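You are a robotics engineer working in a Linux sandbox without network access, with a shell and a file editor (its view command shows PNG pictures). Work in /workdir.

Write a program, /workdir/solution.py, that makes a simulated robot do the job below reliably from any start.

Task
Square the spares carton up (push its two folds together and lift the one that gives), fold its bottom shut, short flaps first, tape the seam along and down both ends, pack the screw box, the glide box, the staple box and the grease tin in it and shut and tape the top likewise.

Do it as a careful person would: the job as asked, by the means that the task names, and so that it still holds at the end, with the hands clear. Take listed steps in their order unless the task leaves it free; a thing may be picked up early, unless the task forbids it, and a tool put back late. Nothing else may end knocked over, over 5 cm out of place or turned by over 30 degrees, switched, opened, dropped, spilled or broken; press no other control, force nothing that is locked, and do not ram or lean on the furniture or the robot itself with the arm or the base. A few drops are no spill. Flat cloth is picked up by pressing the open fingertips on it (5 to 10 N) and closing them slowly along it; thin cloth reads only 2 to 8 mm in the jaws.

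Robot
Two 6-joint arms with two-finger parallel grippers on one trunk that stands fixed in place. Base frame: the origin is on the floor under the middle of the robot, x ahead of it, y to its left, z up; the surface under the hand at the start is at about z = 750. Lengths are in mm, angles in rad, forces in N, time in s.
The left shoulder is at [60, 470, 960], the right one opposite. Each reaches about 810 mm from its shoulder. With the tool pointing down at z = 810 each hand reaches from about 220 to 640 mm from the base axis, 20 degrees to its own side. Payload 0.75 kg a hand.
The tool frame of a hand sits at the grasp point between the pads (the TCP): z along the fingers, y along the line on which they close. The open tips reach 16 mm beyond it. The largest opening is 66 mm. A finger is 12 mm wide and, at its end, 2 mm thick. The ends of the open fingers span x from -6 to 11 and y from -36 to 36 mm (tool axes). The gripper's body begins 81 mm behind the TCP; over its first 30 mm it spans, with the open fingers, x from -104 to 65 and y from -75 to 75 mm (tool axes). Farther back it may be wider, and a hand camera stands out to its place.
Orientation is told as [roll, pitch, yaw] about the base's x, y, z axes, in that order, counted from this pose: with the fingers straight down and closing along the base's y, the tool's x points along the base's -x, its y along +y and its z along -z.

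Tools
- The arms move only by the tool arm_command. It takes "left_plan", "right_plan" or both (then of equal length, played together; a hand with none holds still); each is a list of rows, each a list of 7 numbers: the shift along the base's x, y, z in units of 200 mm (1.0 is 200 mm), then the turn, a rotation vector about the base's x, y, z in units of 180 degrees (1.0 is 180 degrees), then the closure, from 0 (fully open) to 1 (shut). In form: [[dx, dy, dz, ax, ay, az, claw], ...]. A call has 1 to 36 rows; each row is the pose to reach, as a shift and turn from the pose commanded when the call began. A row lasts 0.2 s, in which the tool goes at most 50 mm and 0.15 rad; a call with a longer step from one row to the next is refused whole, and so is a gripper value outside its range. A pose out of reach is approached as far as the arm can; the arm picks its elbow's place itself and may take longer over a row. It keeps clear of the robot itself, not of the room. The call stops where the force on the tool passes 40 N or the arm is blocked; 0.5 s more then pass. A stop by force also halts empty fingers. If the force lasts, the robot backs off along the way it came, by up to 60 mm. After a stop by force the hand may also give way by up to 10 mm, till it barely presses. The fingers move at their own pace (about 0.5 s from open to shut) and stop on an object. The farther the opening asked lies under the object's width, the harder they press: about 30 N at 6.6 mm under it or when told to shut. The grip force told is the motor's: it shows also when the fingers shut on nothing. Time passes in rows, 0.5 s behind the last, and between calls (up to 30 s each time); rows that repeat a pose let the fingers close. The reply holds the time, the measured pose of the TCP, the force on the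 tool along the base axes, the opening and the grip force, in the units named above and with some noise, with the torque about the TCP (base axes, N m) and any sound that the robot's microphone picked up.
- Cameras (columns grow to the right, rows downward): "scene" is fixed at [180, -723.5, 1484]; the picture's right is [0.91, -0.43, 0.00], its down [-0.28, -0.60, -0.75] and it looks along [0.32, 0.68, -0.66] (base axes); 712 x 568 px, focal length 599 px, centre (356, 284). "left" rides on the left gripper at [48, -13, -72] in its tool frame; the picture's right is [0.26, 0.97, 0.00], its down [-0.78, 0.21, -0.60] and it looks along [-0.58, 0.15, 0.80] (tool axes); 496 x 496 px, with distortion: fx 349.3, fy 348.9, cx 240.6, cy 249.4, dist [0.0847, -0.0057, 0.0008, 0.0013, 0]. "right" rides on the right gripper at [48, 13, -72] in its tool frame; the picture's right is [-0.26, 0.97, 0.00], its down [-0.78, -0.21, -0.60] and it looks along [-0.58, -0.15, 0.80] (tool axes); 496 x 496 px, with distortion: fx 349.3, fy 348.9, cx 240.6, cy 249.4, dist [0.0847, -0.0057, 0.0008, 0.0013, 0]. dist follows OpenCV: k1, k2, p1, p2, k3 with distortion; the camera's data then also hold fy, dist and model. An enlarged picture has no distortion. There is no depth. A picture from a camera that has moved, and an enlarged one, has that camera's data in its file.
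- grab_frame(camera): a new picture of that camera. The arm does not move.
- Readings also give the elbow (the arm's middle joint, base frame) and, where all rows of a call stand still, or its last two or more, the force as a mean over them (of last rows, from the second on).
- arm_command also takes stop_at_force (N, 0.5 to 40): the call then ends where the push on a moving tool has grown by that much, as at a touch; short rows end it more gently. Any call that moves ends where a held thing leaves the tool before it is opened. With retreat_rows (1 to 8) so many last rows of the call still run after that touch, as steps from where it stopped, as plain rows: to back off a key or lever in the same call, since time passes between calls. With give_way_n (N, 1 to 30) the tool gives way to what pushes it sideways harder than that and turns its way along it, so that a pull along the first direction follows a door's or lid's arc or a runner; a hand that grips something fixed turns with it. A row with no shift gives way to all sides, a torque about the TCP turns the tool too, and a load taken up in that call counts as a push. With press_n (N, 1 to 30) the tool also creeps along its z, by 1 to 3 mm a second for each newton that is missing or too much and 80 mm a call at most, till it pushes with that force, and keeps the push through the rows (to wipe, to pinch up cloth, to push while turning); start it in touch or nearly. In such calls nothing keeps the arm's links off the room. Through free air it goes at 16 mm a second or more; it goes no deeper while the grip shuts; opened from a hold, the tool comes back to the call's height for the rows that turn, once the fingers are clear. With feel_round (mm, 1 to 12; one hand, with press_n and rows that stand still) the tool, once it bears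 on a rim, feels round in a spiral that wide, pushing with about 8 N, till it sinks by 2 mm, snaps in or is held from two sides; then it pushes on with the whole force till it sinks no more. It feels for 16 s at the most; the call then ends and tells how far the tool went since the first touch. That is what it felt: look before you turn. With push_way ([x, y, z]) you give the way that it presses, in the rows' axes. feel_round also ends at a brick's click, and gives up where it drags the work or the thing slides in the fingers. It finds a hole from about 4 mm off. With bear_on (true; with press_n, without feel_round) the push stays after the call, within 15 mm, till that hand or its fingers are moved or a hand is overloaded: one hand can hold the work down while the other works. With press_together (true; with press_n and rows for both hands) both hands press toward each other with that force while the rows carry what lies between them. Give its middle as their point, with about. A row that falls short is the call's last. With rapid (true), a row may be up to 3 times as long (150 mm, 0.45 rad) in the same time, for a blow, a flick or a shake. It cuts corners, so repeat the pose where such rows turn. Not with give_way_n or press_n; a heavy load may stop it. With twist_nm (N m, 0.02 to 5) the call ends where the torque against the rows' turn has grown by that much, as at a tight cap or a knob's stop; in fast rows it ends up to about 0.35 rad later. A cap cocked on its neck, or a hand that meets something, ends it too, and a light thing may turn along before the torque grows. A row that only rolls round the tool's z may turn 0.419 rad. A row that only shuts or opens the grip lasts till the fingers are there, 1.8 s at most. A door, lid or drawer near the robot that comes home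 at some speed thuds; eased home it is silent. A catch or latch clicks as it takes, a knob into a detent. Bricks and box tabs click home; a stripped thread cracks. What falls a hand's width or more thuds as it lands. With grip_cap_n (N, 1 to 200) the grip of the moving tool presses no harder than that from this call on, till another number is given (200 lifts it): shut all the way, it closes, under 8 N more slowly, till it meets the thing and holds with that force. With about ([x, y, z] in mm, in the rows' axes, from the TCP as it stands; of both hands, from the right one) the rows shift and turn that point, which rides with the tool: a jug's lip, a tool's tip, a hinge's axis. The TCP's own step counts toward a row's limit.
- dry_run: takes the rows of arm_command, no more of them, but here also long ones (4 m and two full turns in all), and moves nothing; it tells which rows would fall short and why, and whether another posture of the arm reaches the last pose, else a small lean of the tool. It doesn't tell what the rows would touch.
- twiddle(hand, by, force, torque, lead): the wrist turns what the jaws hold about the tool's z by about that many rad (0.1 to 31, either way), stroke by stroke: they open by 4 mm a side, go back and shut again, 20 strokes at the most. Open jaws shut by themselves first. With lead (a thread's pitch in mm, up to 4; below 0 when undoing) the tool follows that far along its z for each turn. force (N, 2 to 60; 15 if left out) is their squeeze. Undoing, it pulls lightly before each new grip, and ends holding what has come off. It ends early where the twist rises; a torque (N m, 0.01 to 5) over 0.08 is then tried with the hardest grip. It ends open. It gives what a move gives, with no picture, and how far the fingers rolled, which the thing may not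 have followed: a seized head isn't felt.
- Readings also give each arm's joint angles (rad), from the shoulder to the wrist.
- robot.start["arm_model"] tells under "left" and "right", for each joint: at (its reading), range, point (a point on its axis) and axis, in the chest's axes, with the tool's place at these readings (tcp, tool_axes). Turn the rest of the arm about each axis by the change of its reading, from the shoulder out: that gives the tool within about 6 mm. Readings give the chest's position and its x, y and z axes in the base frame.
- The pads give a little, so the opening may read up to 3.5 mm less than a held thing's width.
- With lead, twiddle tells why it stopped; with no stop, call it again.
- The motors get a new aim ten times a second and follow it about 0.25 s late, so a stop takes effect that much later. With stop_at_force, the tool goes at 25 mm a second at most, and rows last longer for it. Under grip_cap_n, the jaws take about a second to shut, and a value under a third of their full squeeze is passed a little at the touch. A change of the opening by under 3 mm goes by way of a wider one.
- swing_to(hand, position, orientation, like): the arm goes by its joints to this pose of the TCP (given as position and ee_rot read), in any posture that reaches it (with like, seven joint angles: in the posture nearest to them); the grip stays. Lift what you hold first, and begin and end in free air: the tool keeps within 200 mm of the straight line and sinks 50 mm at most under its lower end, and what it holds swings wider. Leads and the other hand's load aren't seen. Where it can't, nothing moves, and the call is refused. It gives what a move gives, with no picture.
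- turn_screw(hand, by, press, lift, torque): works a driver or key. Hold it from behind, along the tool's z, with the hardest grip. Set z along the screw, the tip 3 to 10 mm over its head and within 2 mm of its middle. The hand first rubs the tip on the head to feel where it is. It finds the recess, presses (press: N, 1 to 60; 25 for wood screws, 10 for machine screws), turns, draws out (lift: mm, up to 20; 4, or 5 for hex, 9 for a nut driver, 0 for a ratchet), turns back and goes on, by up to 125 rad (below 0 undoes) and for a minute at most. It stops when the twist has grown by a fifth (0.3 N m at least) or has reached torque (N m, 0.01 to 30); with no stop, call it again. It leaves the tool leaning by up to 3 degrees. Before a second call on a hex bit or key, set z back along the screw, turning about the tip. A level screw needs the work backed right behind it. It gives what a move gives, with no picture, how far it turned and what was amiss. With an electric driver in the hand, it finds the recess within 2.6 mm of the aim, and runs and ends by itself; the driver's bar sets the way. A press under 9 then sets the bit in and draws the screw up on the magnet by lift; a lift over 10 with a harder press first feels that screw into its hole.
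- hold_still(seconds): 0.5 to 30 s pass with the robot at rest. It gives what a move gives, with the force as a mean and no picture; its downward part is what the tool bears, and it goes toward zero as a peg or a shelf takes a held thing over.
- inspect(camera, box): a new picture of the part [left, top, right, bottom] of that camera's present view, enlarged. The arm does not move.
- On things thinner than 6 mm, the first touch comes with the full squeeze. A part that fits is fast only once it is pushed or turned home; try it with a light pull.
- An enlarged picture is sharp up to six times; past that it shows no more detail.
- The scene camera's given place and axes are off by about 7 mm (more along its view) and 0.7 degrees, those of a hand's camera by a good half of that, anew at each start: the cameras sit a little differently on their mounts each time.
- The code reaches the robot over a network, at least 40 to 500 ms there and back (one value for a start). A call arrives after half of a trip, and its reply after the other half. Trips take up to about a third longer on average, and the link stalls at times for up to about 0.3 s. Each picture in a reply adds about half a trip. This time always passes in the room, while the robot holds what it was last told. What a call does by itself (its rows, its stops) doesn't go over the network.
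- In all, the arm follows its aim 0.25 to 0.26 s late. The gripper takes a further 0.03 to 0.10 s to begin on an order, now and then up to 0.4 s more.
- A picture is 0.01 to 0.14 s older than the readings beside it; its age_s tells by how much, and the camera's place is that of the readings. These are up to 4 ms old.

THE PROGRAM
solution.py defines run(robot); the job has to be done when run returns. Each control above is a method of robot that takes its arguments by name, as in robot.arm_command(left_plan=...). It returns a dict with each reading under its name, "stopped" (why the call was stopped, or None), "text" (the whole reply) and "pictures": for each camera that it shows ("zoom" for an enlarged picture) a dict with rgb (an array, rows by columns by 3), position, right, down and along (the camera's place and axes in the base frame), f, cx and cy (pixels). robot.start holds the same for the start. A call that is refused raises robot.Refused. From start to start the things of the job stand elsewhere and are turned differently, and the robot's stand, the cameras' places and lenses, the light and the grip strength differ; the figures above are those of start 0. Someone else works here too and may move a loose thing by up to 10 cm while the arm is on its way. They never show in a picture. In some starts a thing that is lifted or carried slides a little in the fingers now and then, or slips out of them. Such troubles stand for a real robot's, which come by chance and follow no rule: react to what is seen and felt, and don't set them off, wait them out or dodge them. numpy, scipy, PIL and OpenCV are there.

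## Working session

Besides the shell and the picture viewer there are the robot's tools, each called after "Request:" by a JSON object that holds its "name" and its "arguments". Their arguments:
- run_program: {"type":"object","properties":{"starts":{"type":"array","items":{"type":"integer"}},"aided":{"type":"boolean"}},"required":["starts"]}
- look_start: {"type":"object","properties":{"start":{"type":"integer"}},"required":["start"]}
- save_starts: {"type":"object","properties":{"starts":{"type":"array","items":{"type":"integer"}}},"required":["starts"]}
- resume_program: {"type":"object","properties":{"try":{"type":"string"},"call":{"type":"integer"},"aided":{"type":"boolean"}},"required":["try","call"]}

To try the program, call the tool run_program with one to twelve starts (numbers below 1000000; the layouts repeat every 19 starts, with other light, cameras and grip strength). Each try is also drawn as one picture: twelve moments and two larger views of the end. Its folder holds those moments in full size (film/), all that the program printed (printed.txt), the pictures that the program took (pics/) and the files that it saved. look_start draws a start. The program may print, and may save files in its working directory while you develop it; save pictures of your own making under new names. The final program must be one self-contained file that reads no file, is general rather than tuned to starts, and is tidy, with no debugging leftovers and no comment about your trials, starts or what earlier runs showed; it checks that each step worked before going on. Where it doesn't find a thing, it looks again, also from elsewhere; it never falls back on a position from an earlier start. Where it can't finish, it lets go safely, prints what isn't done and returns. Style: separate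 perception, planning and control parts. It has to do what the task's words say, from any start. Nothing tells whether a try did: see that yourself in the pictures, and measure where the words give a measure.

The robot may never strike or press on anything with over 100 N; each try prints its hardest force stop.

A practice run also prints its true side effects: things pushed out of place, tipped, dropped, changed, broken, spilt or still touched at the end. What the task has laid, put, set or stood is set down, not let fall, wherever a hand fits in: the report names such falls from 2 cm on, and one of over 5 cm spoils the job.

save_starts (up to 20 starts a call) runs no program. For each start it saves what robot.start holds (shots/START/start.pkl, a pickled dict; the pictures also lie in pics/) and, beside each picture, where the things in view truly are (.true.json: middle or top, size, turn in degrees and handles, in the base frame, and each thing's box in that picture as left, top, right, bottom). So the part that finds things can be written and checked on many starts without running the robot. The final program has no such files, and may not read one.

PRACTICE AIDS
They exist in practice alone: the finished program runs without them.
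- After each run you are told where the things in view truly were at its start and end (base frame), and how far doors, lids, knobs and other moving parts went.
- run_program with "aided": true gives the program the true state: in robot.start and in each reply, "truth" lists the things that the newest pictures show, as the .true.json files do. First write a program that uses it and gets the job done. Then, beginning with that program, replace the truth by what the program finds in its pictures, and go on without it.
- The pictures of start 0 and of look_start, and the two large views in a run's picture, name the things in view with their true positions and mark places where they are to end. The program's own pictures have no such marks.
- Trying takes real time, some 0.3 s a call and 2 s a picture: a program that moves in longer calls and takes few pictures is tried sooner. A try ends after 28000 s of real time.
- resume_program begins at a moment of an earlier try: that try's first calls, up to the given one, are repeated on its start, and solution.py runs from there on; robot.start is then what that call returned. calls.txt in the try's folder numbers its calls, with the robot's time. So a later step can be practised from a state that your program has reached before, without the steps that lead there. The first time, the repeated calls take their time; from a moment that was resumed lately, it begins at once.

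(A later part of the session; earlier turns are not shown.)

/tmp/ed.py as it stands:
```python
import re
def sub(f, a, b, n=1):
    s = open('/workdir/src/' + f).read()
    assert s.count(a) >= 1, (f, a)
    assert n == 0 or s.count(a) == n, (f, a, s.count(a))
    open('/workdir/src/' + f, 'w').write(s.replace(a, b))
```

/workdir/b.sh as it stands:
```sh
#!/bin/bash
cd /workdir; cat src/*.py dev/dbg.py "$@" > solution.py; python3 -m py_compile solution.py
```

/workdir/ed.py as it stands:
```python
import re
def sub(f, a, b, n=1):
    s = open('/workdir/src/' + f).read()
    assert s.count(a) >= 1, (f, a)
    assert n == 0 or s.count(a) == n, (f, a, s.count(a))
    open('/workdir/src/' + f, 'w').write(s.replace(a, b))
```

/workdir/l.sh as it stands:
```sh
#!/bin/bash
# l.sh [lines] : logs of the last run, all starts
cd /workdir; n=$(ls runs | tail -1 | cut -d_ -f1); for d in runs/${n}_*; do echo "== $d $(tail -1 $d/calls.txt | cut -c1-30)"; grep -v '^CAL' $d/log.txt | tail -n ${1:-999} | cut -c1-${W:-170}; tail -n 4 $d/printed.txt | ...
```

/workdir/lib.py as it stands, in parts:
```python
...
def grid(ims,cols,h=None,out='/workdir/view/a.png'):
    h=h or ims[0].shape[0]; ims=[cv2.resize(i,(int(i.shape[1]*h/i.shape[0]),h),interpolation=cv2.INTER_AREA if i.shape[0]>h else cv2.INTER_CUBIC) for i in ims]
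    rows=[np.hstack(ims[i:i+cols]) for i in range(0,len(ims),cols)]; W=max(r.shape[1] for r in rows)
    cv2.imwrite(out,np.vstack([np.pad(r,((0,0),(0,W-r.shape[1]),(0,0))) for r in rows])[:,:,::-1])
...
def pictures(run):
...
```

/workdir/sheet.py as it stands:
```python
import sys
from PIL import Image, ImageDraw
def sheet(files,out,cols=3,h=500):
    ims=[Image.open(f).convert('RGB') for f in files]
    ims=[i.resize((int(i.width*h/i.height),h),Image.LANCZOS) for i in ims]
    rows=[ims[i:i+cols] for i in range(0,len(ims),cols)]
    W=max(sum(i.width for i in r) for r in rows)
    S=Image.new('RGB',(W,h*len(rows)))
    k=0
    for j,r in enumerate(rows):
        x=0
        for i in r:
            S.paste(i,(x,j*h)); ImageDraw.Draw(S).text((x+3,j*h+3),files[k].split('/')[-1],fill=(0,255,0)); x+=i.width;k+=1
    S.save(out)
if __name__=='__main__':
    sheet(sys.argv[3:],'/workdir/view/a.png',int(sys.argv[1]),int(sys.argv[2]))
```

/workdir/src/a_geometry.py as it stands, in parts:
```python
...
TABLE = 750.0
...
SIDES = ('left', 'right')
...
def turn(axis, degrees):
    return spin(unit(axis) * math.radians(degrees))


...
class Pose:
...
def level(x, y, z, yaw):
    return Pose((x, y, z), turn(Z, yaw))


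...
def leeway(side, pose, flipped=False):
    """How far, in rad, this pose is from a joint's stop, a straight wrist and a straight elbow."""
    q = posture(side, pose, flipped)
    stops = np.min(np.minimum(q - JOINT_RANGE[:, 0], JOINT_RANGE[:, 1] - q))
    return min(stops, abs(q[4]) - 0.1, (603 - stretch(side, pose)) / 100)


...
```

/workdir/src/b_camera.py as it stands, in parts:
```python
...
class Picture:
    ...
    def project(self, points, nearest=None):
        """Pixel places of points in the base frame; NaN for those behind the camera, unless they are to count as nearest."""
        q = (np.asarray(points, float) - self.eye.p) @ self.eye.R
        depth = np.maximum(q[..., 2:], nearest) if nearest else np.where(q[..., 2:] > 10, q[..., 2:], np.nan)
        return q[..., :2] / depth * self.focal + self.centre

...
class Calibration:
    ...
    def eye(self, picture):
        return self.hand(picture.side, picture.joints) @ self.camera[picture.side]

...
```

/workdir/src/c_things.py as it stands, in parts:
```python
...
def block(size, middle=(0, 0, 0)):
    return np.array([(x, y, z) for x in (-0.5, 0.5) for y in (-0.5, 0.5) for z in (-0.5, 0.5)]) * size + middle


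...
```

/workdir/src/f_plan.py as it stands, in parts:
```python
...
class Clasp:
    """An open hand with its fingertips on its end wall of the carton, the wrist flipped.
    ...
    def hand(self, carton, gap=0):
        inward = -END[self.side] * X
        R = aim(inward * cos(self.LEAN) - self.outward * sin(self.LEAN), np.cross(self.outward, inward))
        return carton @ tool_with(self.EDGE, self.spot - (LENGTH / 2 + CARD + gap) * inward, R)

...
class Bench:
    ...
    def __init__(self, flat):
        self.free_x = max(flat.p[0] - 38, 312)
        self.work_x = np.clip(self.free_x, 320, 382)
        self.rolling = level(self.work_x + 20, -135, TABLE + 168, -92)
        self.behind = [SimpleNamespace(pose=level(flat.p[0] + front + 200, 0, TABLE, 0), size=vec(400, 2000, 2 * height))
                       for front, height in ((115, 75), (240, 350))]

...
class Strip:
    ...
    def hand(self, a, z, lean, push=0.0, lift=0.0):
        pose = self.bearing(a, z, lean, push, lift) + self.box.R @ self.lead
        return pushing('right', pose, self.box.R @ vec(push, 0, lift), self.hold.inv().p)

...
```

```bash
cd /workdir && W=260 ./l.sh 40; ls runs/084*/v*
```

```text
== runs/084_start49 118 233.5 s arm_command
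== stand it bottom up 0 t=131 c=63
slants [-45.0, -65.0] 334,-140,875 -70.0
      t=147 c=68 | -137,-11,23 e=-2,0,-3 F=-5,-3,5 o=66 | 137,-11,25 e=2,0,-2 F=1,-2,6 o=66 || sc0(-13,-1,-75) bw102(18,-1,75) lw78(-109,-1,0) rw78(114,-2,0)
      t=148 c=70 | -126,-11,23 e=-1,1,-3 F=-8,-4,4 o=66 | 127,-12,23 e=2,-2,-4 F=4,-4,-7 o=66 || sc0(-13,-1,-75) bw100(13,-1,76) lw80(-112,-1,1) rw80(112,-2,0)
      t=149 c=72 | -124,-11,27 e=-1,1,-2 F=-3,1,-8 o=66 | 125,-9,28 e=2,-1,-3 F=3,-4,-10 o=66 || sc0(-13,0,-75) bw99(10,0,77) lw81(-114,-1,1) rw81(110,-1,1)
      t=152 c=74 | -118,-10,28 e=-16,21,-4 F=-17,-4,2 o=66 | 119,-10,28 e=17,15,-2 F=17,-1,-2 o=66 || sc0(-1,-1,-75) bw92(3,0,78) lw88(-111,-2,2) rw88(113,0,2)
      t=154 c=76 | -96,14,114 e=-19,26,-9 F=-22,-5,1 o=66 | 140,3,116 e=15,10,-4 F=13,-8,3 o=66 || sc0(25,18,12) bw90(24,18,166) lw90(-87,24,88) rw90(136,12,90)
      t=156 c=78 | -96,21,115 e=-19,28,-9 F=-22,-6,1 o=66 | 141,14,121 e=16,12,-2 F=14,-1,-8 o=66 || sc0(22,1,15) bw93(26,40,163) lw87(-88,23,86) rw87(136,16,92)
      t=158 c=80 | -95,26,116 e=-19,25,-8 F=-22,-8,0 o=66 | 141,21,119 e=17,11,-4 F=12,-7,1 o=66 || sc0(21,-19,22) bw93(27,58,155) lw87(-88,21,87) rw87(136,17,90)
      t=159 c=82 | -94,34,112 e=-20,26,-10 F=-23,-9,-1 o=66 | 142,30,119 e=18,12,-3 F=13,-8,1 o=66 || sc0(21,-34,34) bw93(29,74,143) lw87(-87,22,86) rw87(137,18,90)
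      t=160 c=84 | -93,42,111 e=-21,27,-9 F=-23,-11,0 o=66 | 143,38,113 e=20,12,-5 F=14,-8,0 o=66 || sc0(21,-44,48) bw93(30,88,127) lw87(-86,23,87) rw87(137,20,88)
      t=162 c=86 | -93,48,110 e=-22,27,-5 F=-23,-11,4 o=66 | 144,48,112 e=22,16,-2 F=16,-7,4 o=66 || sc0(20,-45,65) bw94(30,98,118) lw87(-86,27,92) rw86(137,26,92)
      t=163 c=88 | -94,55,104 e=-24,30,-4 F=-22,-11,5 o=66 | 142,48,106 e=22,12,-1 F=15,-11,6 o=66 || sc0(21,-42,57) bw91(28,100,116) lw89(-87,32,86) rw89(137,26,88)
      t=165 c=90 | -95,12,100 e=-14,12,-8 F=-4,8,-6 o=66 | 137,59,106 e=27,13,-1 F=18,-12,8 o=66 || sc0(43,-57,56) bw90(13,81,116) lw90(-82,-11,83) rw90(137,34,89)
      t=166 c=92 | -90,-20,99 e=-5,-2,-8 F=-3,4,-7 o=66 | 129,69,107 e=29,17,0 F=16,-8,7 o=66 || sc0(57,-65,59) bw91(4,68,115) lw89(-74,-40,82) rw89(134,42,93)
      t=168 c=94 | -84,-28,64 e=0,-10,-1 F=-14,-7,10 o=66 | 132,73,70 e=32,21,7 F=15,7,15 o=66 || sc0(69,-67,38) bw87(4,55,107) lw93(-68,-48,61) rw93(140,35,84)
      t=171 c=96 | -114,-26,55 e=0,-1,-4 F=8,7,-7 o=66 | 151,74,56 e=0,-1,-3 F=1,-10,2 o=66 || sc0(78,-94,-12) bw95(67,-19,122) lw85(-29,-101,62) rw85(174,-11,48)
      t=173 c=98 | -130,-33,106 e=2,-1,-3 F=6,6,-5 o=66 | 171,81,107 e=1,-1,-2 F=-1,0,-5 o=66 || sc0(78,-96,-18) bw107(119,-25,111) lw73(-4,-101,64) rw73(201,-19,29)
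    carry done   t=173 c=99
    see NOTHING carton [334,-140,750,-70,78,0,0,0,0] m=0.00 d=0.0 So t=189 c=106
    see NOTHING carton [334,-140,750,-70,78,0,0,0,0] m=0.00 d=0.0 So t=196 c=109
    see NOTHING carton [334,-140,750,-70,78,0,0,0,0] m=0.00 d=0.0 So t=208 c=112
END t=234 c=118
Trouble on try 1 to stand it bottom up: the carton was not found
Not done: stand it bottom up
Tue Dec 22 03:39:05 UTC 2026
runs/084_start49/v01_w_carry.jpg
runs/084_start49/v02_w_carry.jpg
runs/084_start49/v03_w_carry.jpg
runs/084_start49/v04_w_carry.jpg
runs/084_start49/v05_w_carry.jpg
runs/084_start49/v06_w_carry.jpg
runs/084_start49/v07_w_carry.jpg
runs/084_start49/v08_w_carry.jpg
runs/084_start49/v09_w_carry.jpg
runs/084_start49/v10_w_carry.jpg
runs/084_start49/v11_w_carry.jpg
runs/084_start49/v12_w_carry.jpg
runs/084_start49/v13_w_carry.jpg
runs/084_start49/v14_w_carry.jpg
runs/084_start49/v15_w_carry.jpg
runs/084_start49/v16_w_carry.jpg
runs/084_start49/v17_carry.jpg
```

```bash
cd /workdir && rm -f view/a.png; python3 sheet.py 3 420 runs/084_start49/v0[5789]_* runs/084_start49/v1[0-4]_*
```

```text
(no output)
```

View /workdir/view/a.png

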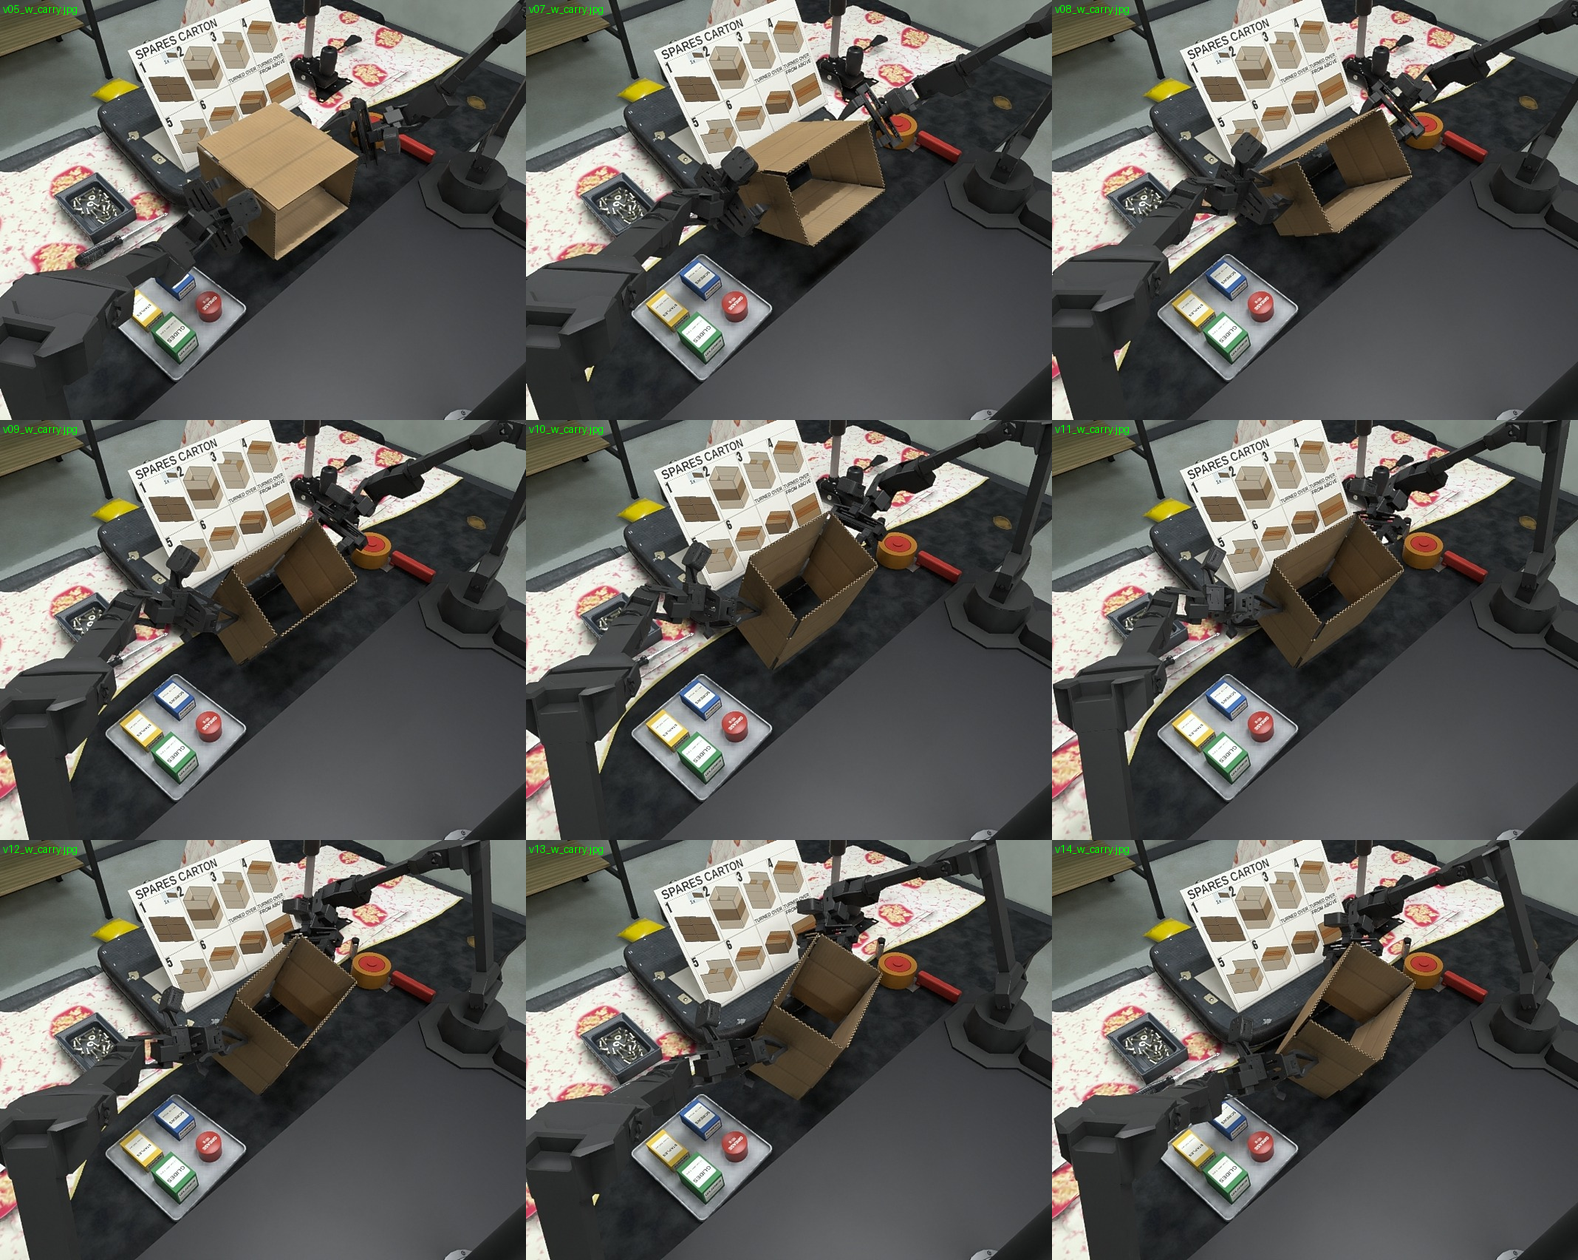

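```bash
cd /workdir && cat lib.py | head -70
```

```text
import os; os.environ['OMP_NUM_THREADS']=os.environ['OPENBLAS_NUM_THREADS']='1'
import glob,pickle,json,time,sys
for f in sorted(glob.glob('/workdir/src/*.py')): exec(compile(open(f).read(),f,'exec'))
np.set_printoptions(precision=2,suppress=True,linewidth=200)
def trace(side, ways, show=True, n=8, flipped=False):
    q0=None; worst=9; fast=0
    for i,(a,b) in enumerate(zip(ways[:1]+ways[:-1],ways)):
        for s in np.linspace(0,1,n+1)[1:]:
            P=a.toward(b,s); q=posture(side,P,flipped)
            if q0 is not None: fast=max(fast,np.abs(q-q0).max())
            q0=q; worst=min(worst,leeway(side,P,flipped))
        if show: print(i,P.p.round(),round(stretch(side,P)),q)
    return round(worst,2),round(fast,2)
def grid(ims,cols,h=None,out='/workdir/view/a.png'):
    h=h or ims[0].shape[0]; ims=[cv2.resize(i,(int(i.shape[1]*h/i.shape[0]),h),interpolation=cv2.INTER_AREA if i.shape[0]>h else cv2.INTER_CUBIC) for i in ims]
    rows=[np.hstack(ims[i:i+cols]) for i in range(0,len(ims),cols)]; W=max(r.shape[1] for r in rows)
    cv2.imwrite(out,np.vstack([np.pad(r,((0,0),(0,W-r.shape[1]),(0,0))) for r in rows])[:,:,::-1])
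def records(run):
    out=[]; fh=open(glob.glob(f'/workdir/runs/{run}*/rec.pkl')[0],'rb')
    while True:
        try: out.append(pickle.load(fh))
        except EOFError: return out
def pictures(run):
    out=[]; R=records(run); C=Calibration(pickle.load(open(glob.glob(f'/workdir/runs/{run}*/start.pkl')[0],'rb'))); C.assume(R[-1][4] if len(R[-1][4])==34 else np.c_[R[-1][4][:24].reshape(2,12),np.zeros((2,5))].ravel()/C.SPREAD)
    last=None
    for i,(name,k,r,sent,err) in enumerate(R):
        if 'left_joint angles' in r: last=r
        for n,p in r.get('pictures',{}).items():
            side=k['camera']
            if side not in SIDES or last is None: continue
            q=posture(side,camera_pose(p)@C.mount[side].inv(),joint_angles(last,side)[4]<0)
            P=Picture({**p,'rgb':cv2.imdecode(p['rgb'],1)},side,q,last[side+'_opening']); P.reply=r; P.cal=C; P.call=i; P.last=last
            P.truth={t['name'].replace('spares carton ', ''): t for t in r.get('truth', [])}; out.append(P)
    try: C._balance(out[:16])
    except Exception: pass
    C.cast={s:np.nan_to_num(c,nan=1) for s,c in C.cast.items()}
    for P in out: C.place(P)
    return out
def draw(shape,pic,k=1):
    im=cv2.resize(pic.rgb,None,fx=k,fy=k,interpolation=cv2.INTER_CUBIC); im[cv2.resize(pic.clear,None,fx=k,fy=k)<.5]//=2; im[cv2.resize(pic.clear,None,fx=k,fy=k)<.5,2]+=40
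    for sh in shape if isinstance(shape,list) else [shape]:
        if sh is None: continue
        parts=sh.parts(); o=Outline(parts,pic)
        if len(o.rows)==0: continue
        g,pl=o.edges(parts,3)
        for p,gg,w in zip(pic.project(o.points(parts)),g,pl): cv2.circle(im,tuple(np.round(((p+.5)*k-.5)*4).astype(int)),5,(0,255,0) if w>.5 and abs(gg)<2.2 else (255,0,255),-1,shift=2)
    return im
def survey_of(run):
    A=pictures(run); C=A[0].cal; f=f'/workdir/an/e_{run}.pkl'
    if os.path.exists(f): C.assume(pickle.load(open(f,'rb')))
    T={}
    for p in A: C.place(p); T.update(p.truth)
    return A,T
def true_item(T,n):
    t=T[n]; return Item(n,*t['centre'][:2],t['foot_top_z'][0],t['yaw']+90*(t['size'][1]>t['size'][0]))
def crop(im,c,r):
    c=np.nan_to_num(c)
    x,y=int(np.clip(c[0]-r,0,im.shape[1]-2*r)),int(np.clip(c[1]-r,0,im.shape[0]-2*r)); return im[y:y+2*r,x:x+2*r]
```

```bash
cd /workdir && cat > an/seat.py <<'E'
from lib import *
run=sys.argv[1]
A=pictures(run)[:24]
xs,ys=np.arange(700,250,-1.0),np.arange(200,-500,-1.0)
ims=[]
def rect(p,z):
    g=np.stack([*np.meshgrid(xs,ys,indexing='ij'),np.full((len(xs),len(ys)),z)],-1)
    px=p.project(g).astype(np.float32)
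    im=cv2.remap(p.rgb,px[...,0],px[...,1],1); im=(255*(im/255)**.6).astype(np.uint8)
    for x in (400,450,500,550): im[700-x,::4]=(0,255,0)
    for y in (0,-100,-200,-300): im[::4,200-y]=(0,255,255)
    return im,(im.sum(2)>0).mean()
L=[(rect(p,821.),i) for i,p in enumerate(A)]
L=sorted(L,key=lambda t:-t[0][1])[:6]
print([ (i,A[i].eye.p.round()) for _,i in L])
grid([t[0][0] for t in L],2)
E
./py an/seat.py 082_start49
```

```text
[(12, array([ 391.,  595., 1117.])), (10, array([ 486.,  256., 1203.])), (13, array([ 396., -584., 1106.])), (5, array([ 452., -238., 1239.])), (22, array([ 221.,  128., 1167.])), (21, array([ 278., -455., 1128.]))]
```

View /workdir/view/a.png

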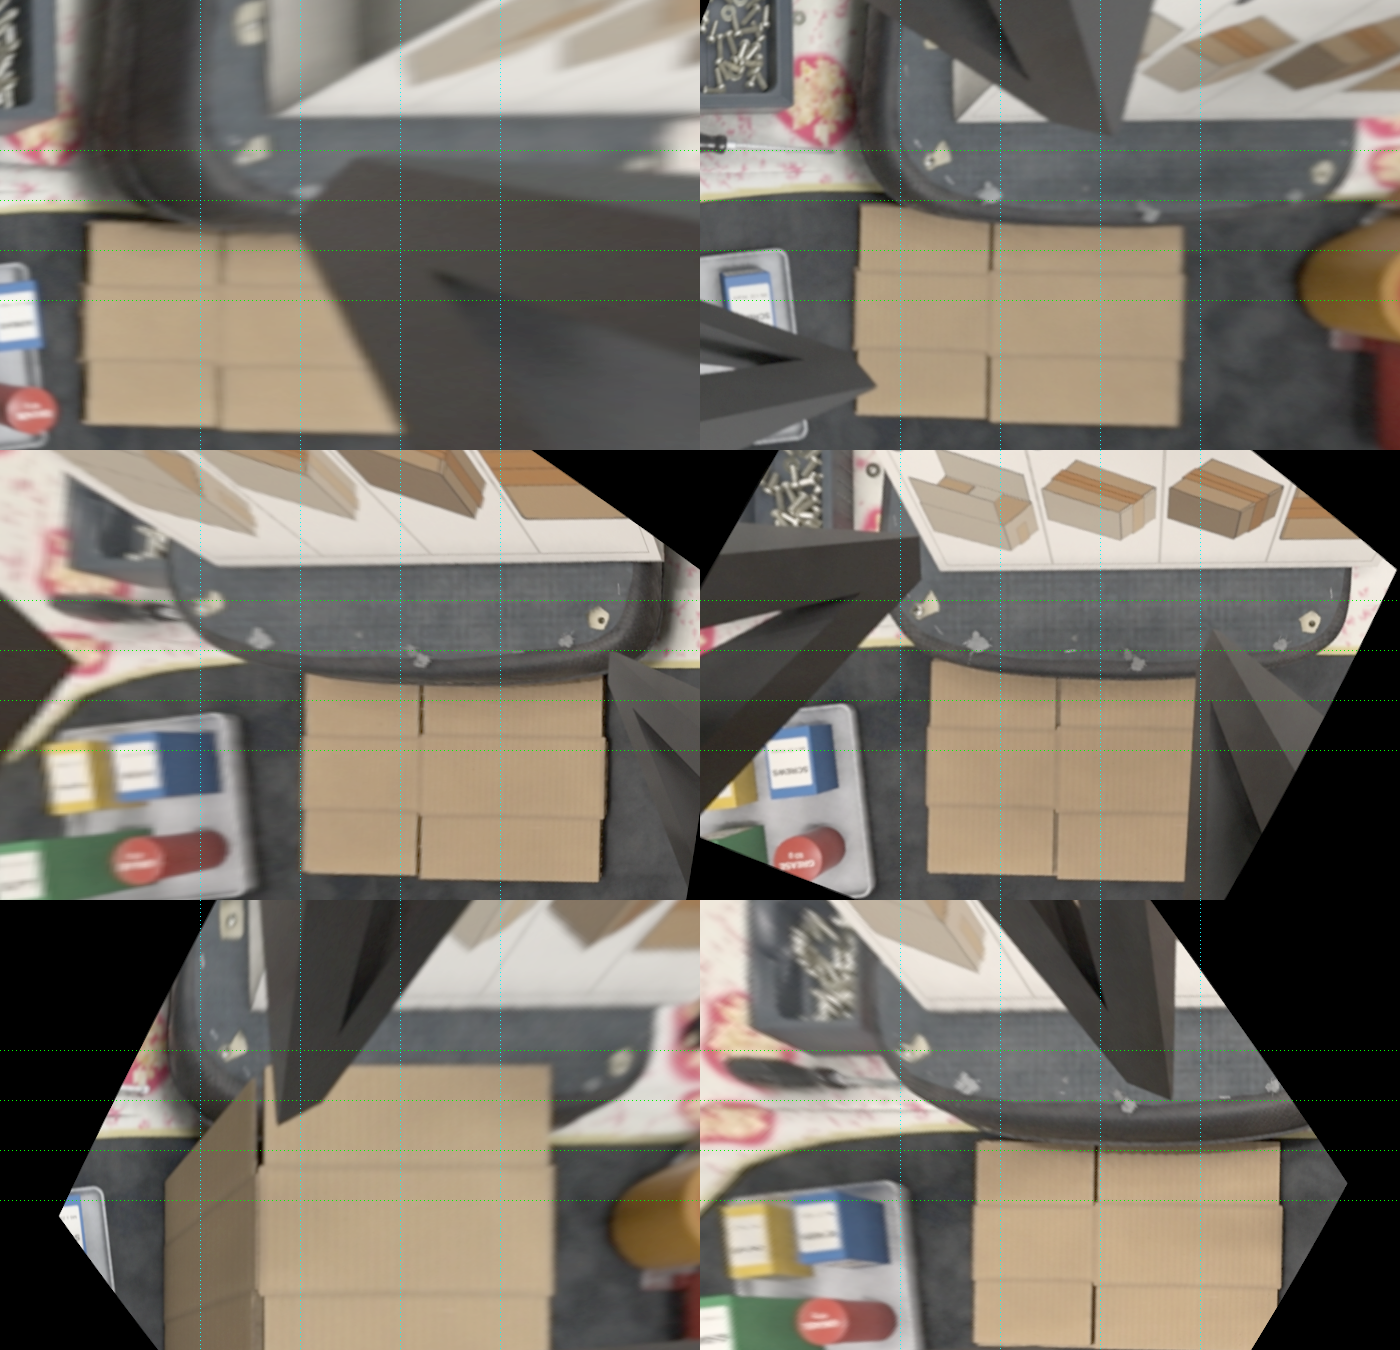

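```bash
cd /workdir && cat src/a_geometry.py | sed -n 60,171p; cat > an/roll2.py <<'E'
from lib import *
def gap(dx,h,yaw):
    best=99
    P=level(-38+dx,0,h-8,yaw)
    for th in np.linspace(0,90,46):
        Q=Pose(P.p,P.R@turn(X,-th))
        pts=Q@block((227,250,157))
        d=np.c_[103-pts[:,0],pts[:,2]-73]
        best=min(best,(np.linalg.norm(np.maximum(d,0),axis=1)+np.minimum(d.max(1),0)).min())
    return best
for dx,h,y,yaw in [(20,168,-135,-92),(0,168,-135,-92),(10,185,-135,-92),(0,185,-135,-92),(20,195,-135,-92),(0,175,-120,-90),(0,175,-150,-90),(0,175,-135,-95),(0,175,-135,-86)]:
    s='%s gap %.0f'%((dx,h,y,yaw),gap(dx,h,yaw))
    for wx in (320,345,382):
        R=level(wx+dx,y,TABLE+h,yaw); s+=' |'
        for side in SIDES:
            s+=' '+','.join('%.2f'%min(leeway(side,Clasp(side,sl,sp).hand(Pose(R.p,R.R@turn(X,-th))),True) for th in range(0,91,10) for sp in ((-15,30),(-25,10))) for sl in (-35,-45,-65))
    print(s)
E
./py an/roll2.py
```

```text
def rotvec(R):
    return Rotation.from_matrix(R).as_rotvec()


def aim(z, y):
    """Tool axes with the fingers along z that close as nearly along y as they can."""
    z = unit(z)
    x = unit(np.cross(y, z))
    return np.column_stack([x, np.cross(z, x), z])


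class Pose:
    def __init__(self, p=(0, 0, 0), R=np.eye(3)):
        self.p, self.R = np.array(p, float), np.array(R, float)

    def __matmul__(self, other):
        if isinstance(other, Pose):
            return Pose(self.p + self.R @ other.p, self.R @ other.R)
        return np.asarray(other, float) @ self.R.T + self.p

    def __add__(self, shift):
        return Pose(self.p + shift, self.R)

    def __sub__(self, shift):
        return Pose(self.p - shift, self.R)

    @property
    def yaw(self):
        return bearing(self.R[:, 0])

    def inv(self):
        return Pose(-self.R.T @ self.p, self.R.T)

    def turned(self, axis, degrees, about):
        Q = turn(axis, degrees)
        return Pose(about + Q @ (self.p - about), Q @ self.R)

    def toward(self, other, share):
        return Pose(self.p + share * (other.p - self.p), spin(share * rotvec(other.R @ self.R.T)) @ self.R)

    def gap(self, other):
        return np.linalg.norm(other.p - self.p), np.linalg.norm(rotvec(other.R @ self.R.T))


def level(x, y, z, yaw):
    return Pose((x, y, z), turn(Z, yaw))


def tool_with(spot, at, R):
    """The tool pose with axes R that has this spot of the tool at this place."""
    return Pose(at - R @ np.asarray(spot, float), R)


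# ======================================================================================
# Arm model
# ======================================================================================

SHOULDER = {'left': vec(60, 470, 960), 'right': vec(60, -470, 960)}
UPPER_ARM, FOREARM, HAND = math.hypot(59.5, 300), 300.0, 199.7
STIFFNESS = vec(72, 480, 420, 36, 75, 12)
JOINT_RANGE = np.array([[-3.05, 3.05], [-1.815, 1.22], [0.035, 3.1], [-3.05, 3.05], [-1.83, 2.2], [-3.05, 3.05]])


def forward(side, q):
    m = END[side]
    upper = spin(m * q[0] * Z) @ spin(q[1] * Y)
    fore = upper @ spin((q[2] - math.pi / 2) * Y)
    L = fore @ spin(m * q[3] * X) @ spin(q[4] * Y) @ spin(m * q[5] * X)
    wrist = SHOULDER[side] + upper @ vec(59.5, 0, 300) + FOREARM * fore[:, 0]
    return Pose(wrist + HAND * L[:, 0], np.column_stack([-L[:, 2], L[:, 1], L[:, 0]]))


def stretch(side, pose):
    return np.linalg.norm(pose.p - HAND * pose.R[:, 2] - SHOULDER[side])


def within_reach(side, pose, most=603.0):
    arm = pose.p - HAND * pose.R[:, 2] - SHOULDER[side]
    return pose - arm * max(0, 1 - most / np.linalg.norm(arm))


def posture(side, pose, flipped=False):
    """The joint angles, elbow up, that come nearest to this pose; a flipped wrist is bent the other way."""
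    w = within_reach(side, pose).p - HAND * pose.R[:, 2] - SHOULDER[side]
    d = np.linalg.norm(w)
    waist, rise = math.atan2(w[1], w[0]), math.asin(w[2] / d)
    upper = rise + math.acos((UPPER_ARM ** 2 + d * d - FOREARM ** 2) / (2 * UPPER_ARM * d))
    fore = math.acos((FOREARM ** 2 + d * d - UPPER_ARM ** 2) / (2 * FOREARM * d)) - rise
    lean = math.atan2(300, 59.5) - upper
    W = (spin(waist * Z) @ spin(fore * Y)).T @ np.column_stack([pose.R[:, 2], pose.R[:, 1], -pose.R[:, 0]])
    s, m = -1 if flipped else 1, END[side]
    roll, pitch = math.atan2(s * W[1, 0], -s * W[2, 0]), s * math.acos(np.clip(W[0, 0], -1, 1))
    return vec(m * waist, lean, fore - lean + math.pi / 2, m * roll, pitch, m * math.atan2(s * W[0, 1], s * W[0, 2]))


def leeway(side, pose, flipped=False):
    """How far, in rad, this pose is from a joint's stop, a straight wrist and a straight elbow."""
    q = posture(side, pose, flipped)
    stops = np.min(np.minimum(q - JOINT_RANGE[:, 0], JOINT_RANGE[:, 1] - q))
    return min(stops, abs(q[4]) - 0.1, (603 - stretch(side, pose)) / 100)


def pushing(side, pose, force, spot=(0, 0, 0)):
    """The command under which the soft arm, held at this pose, pushes with this force at this spot of the tool."""
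    q = posture(side, pose)
    at = forward(side, q) @ spot
    torque = vec(*((forward(side, q + 1e-4 * e) @ spot - at) @ force / 0.1 for e in np.eye(6)))
    q = q + torque / STIFFNESS
    return forward(side, np.r_[q[0], min(q[1], JOINT_RANGE[1, 1]), max(q[2], 0.3), q[3:]])


(20, 168, -135, -92) gap -0 | 0.25,0.25,0.26 0.24,0.32,0.26 | 0.27,0.27,0.28 0.21,0.30,0.35 | 0.26,0.31,0.30 0.17,0.26,0.45
(0, 168, -135, -92) gap 15 | 0.24,0.23,0.24 0.26,0.29,0.20 | 0.25,0.25,0.26 0.23,0.32,0.28 | 0.28,0.29,0.30 0.19,0.28,0.40
(10, 185, -135, -92) gap 17 | 0.21,0.21,0.22 0.23,0.31,0.24 | 0.24,0.24,0.25 0.20,0.29,0.32 | 0.28,0.27,0.27 0.16,0.25,0.44
(0, 185, -135, -92) gap 25 | 0.20,0.20,0.21 0.24,0.31,0.21 | 0.22,0.23,0.24 0.21,0.30,0.29 | 0.27,0.27,0.27 0.17,0.26,0.41
(20, 195, -135, -92) gap 16 | 0.20,0.21,0.22 0.20,0.29,0.28 | 0.24,0.24,0.24 0.18,0.26,0.36 | 0.28,0.26,0.26 0.14,0.23,0.42
(0, 175, -120, -90) gap 22 | 0.22,0.21,0.22 0.25,0.33,0.25 | 0.23,0.23,0.24 0.22,0.31,0.33 | 0.26,0.27,0.27 0.18,0.26,0.45
(0, 175, -150, -90) gap 22 | 0.17,0.16,0.17 0.20,0.28,0.22 | 0.18,0.18,0.19 0.17,0.26,0.30 | 0.21,0.21,0.22 0.13,0.22,0.41
(0, 175, -135, -95) gap 14 | 0.27,0.27,0.28 0.29,0.26,0.16 | 0.30,0.30,0.31 0.26,0.34,0.24 | 0.27,0.33,0.33 0.23,0.32,0.36
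(0, 175, -135, -86) gap 16 | 0.13,0.13,0.14 0.17,0.25,0.29 | 0.15,0.15,0.15 0.14,0.23,0.38 | 0.17,0.17,0.17 0.09,0.18,0.37
```

```bash
cd /workdir && cat > /tmp/e.py <<'E'
from ed import sub
sub('f_plan.py','self.work_x = np.clip(self.free_x, 320, 382)','self.work_x = np.clip(flat.p[0] - 46, 320, 382)',1)
sub('f_plan.py','level(self.work_x + 20, -135, TABLE + 168, -92)','level(max(self.work_x, 328), -128, TABLE + 176, -91)',1)
sub('f_plan.py','((115, 75), (240, 350))','((105, 75), (235, 350))',1)
E
./py /tmp/e.py; echo "TLOG=0" > /tmp/w.py; ./b.sh dev/spy.py /tmp/w.py && echo built
```

```text
built
```

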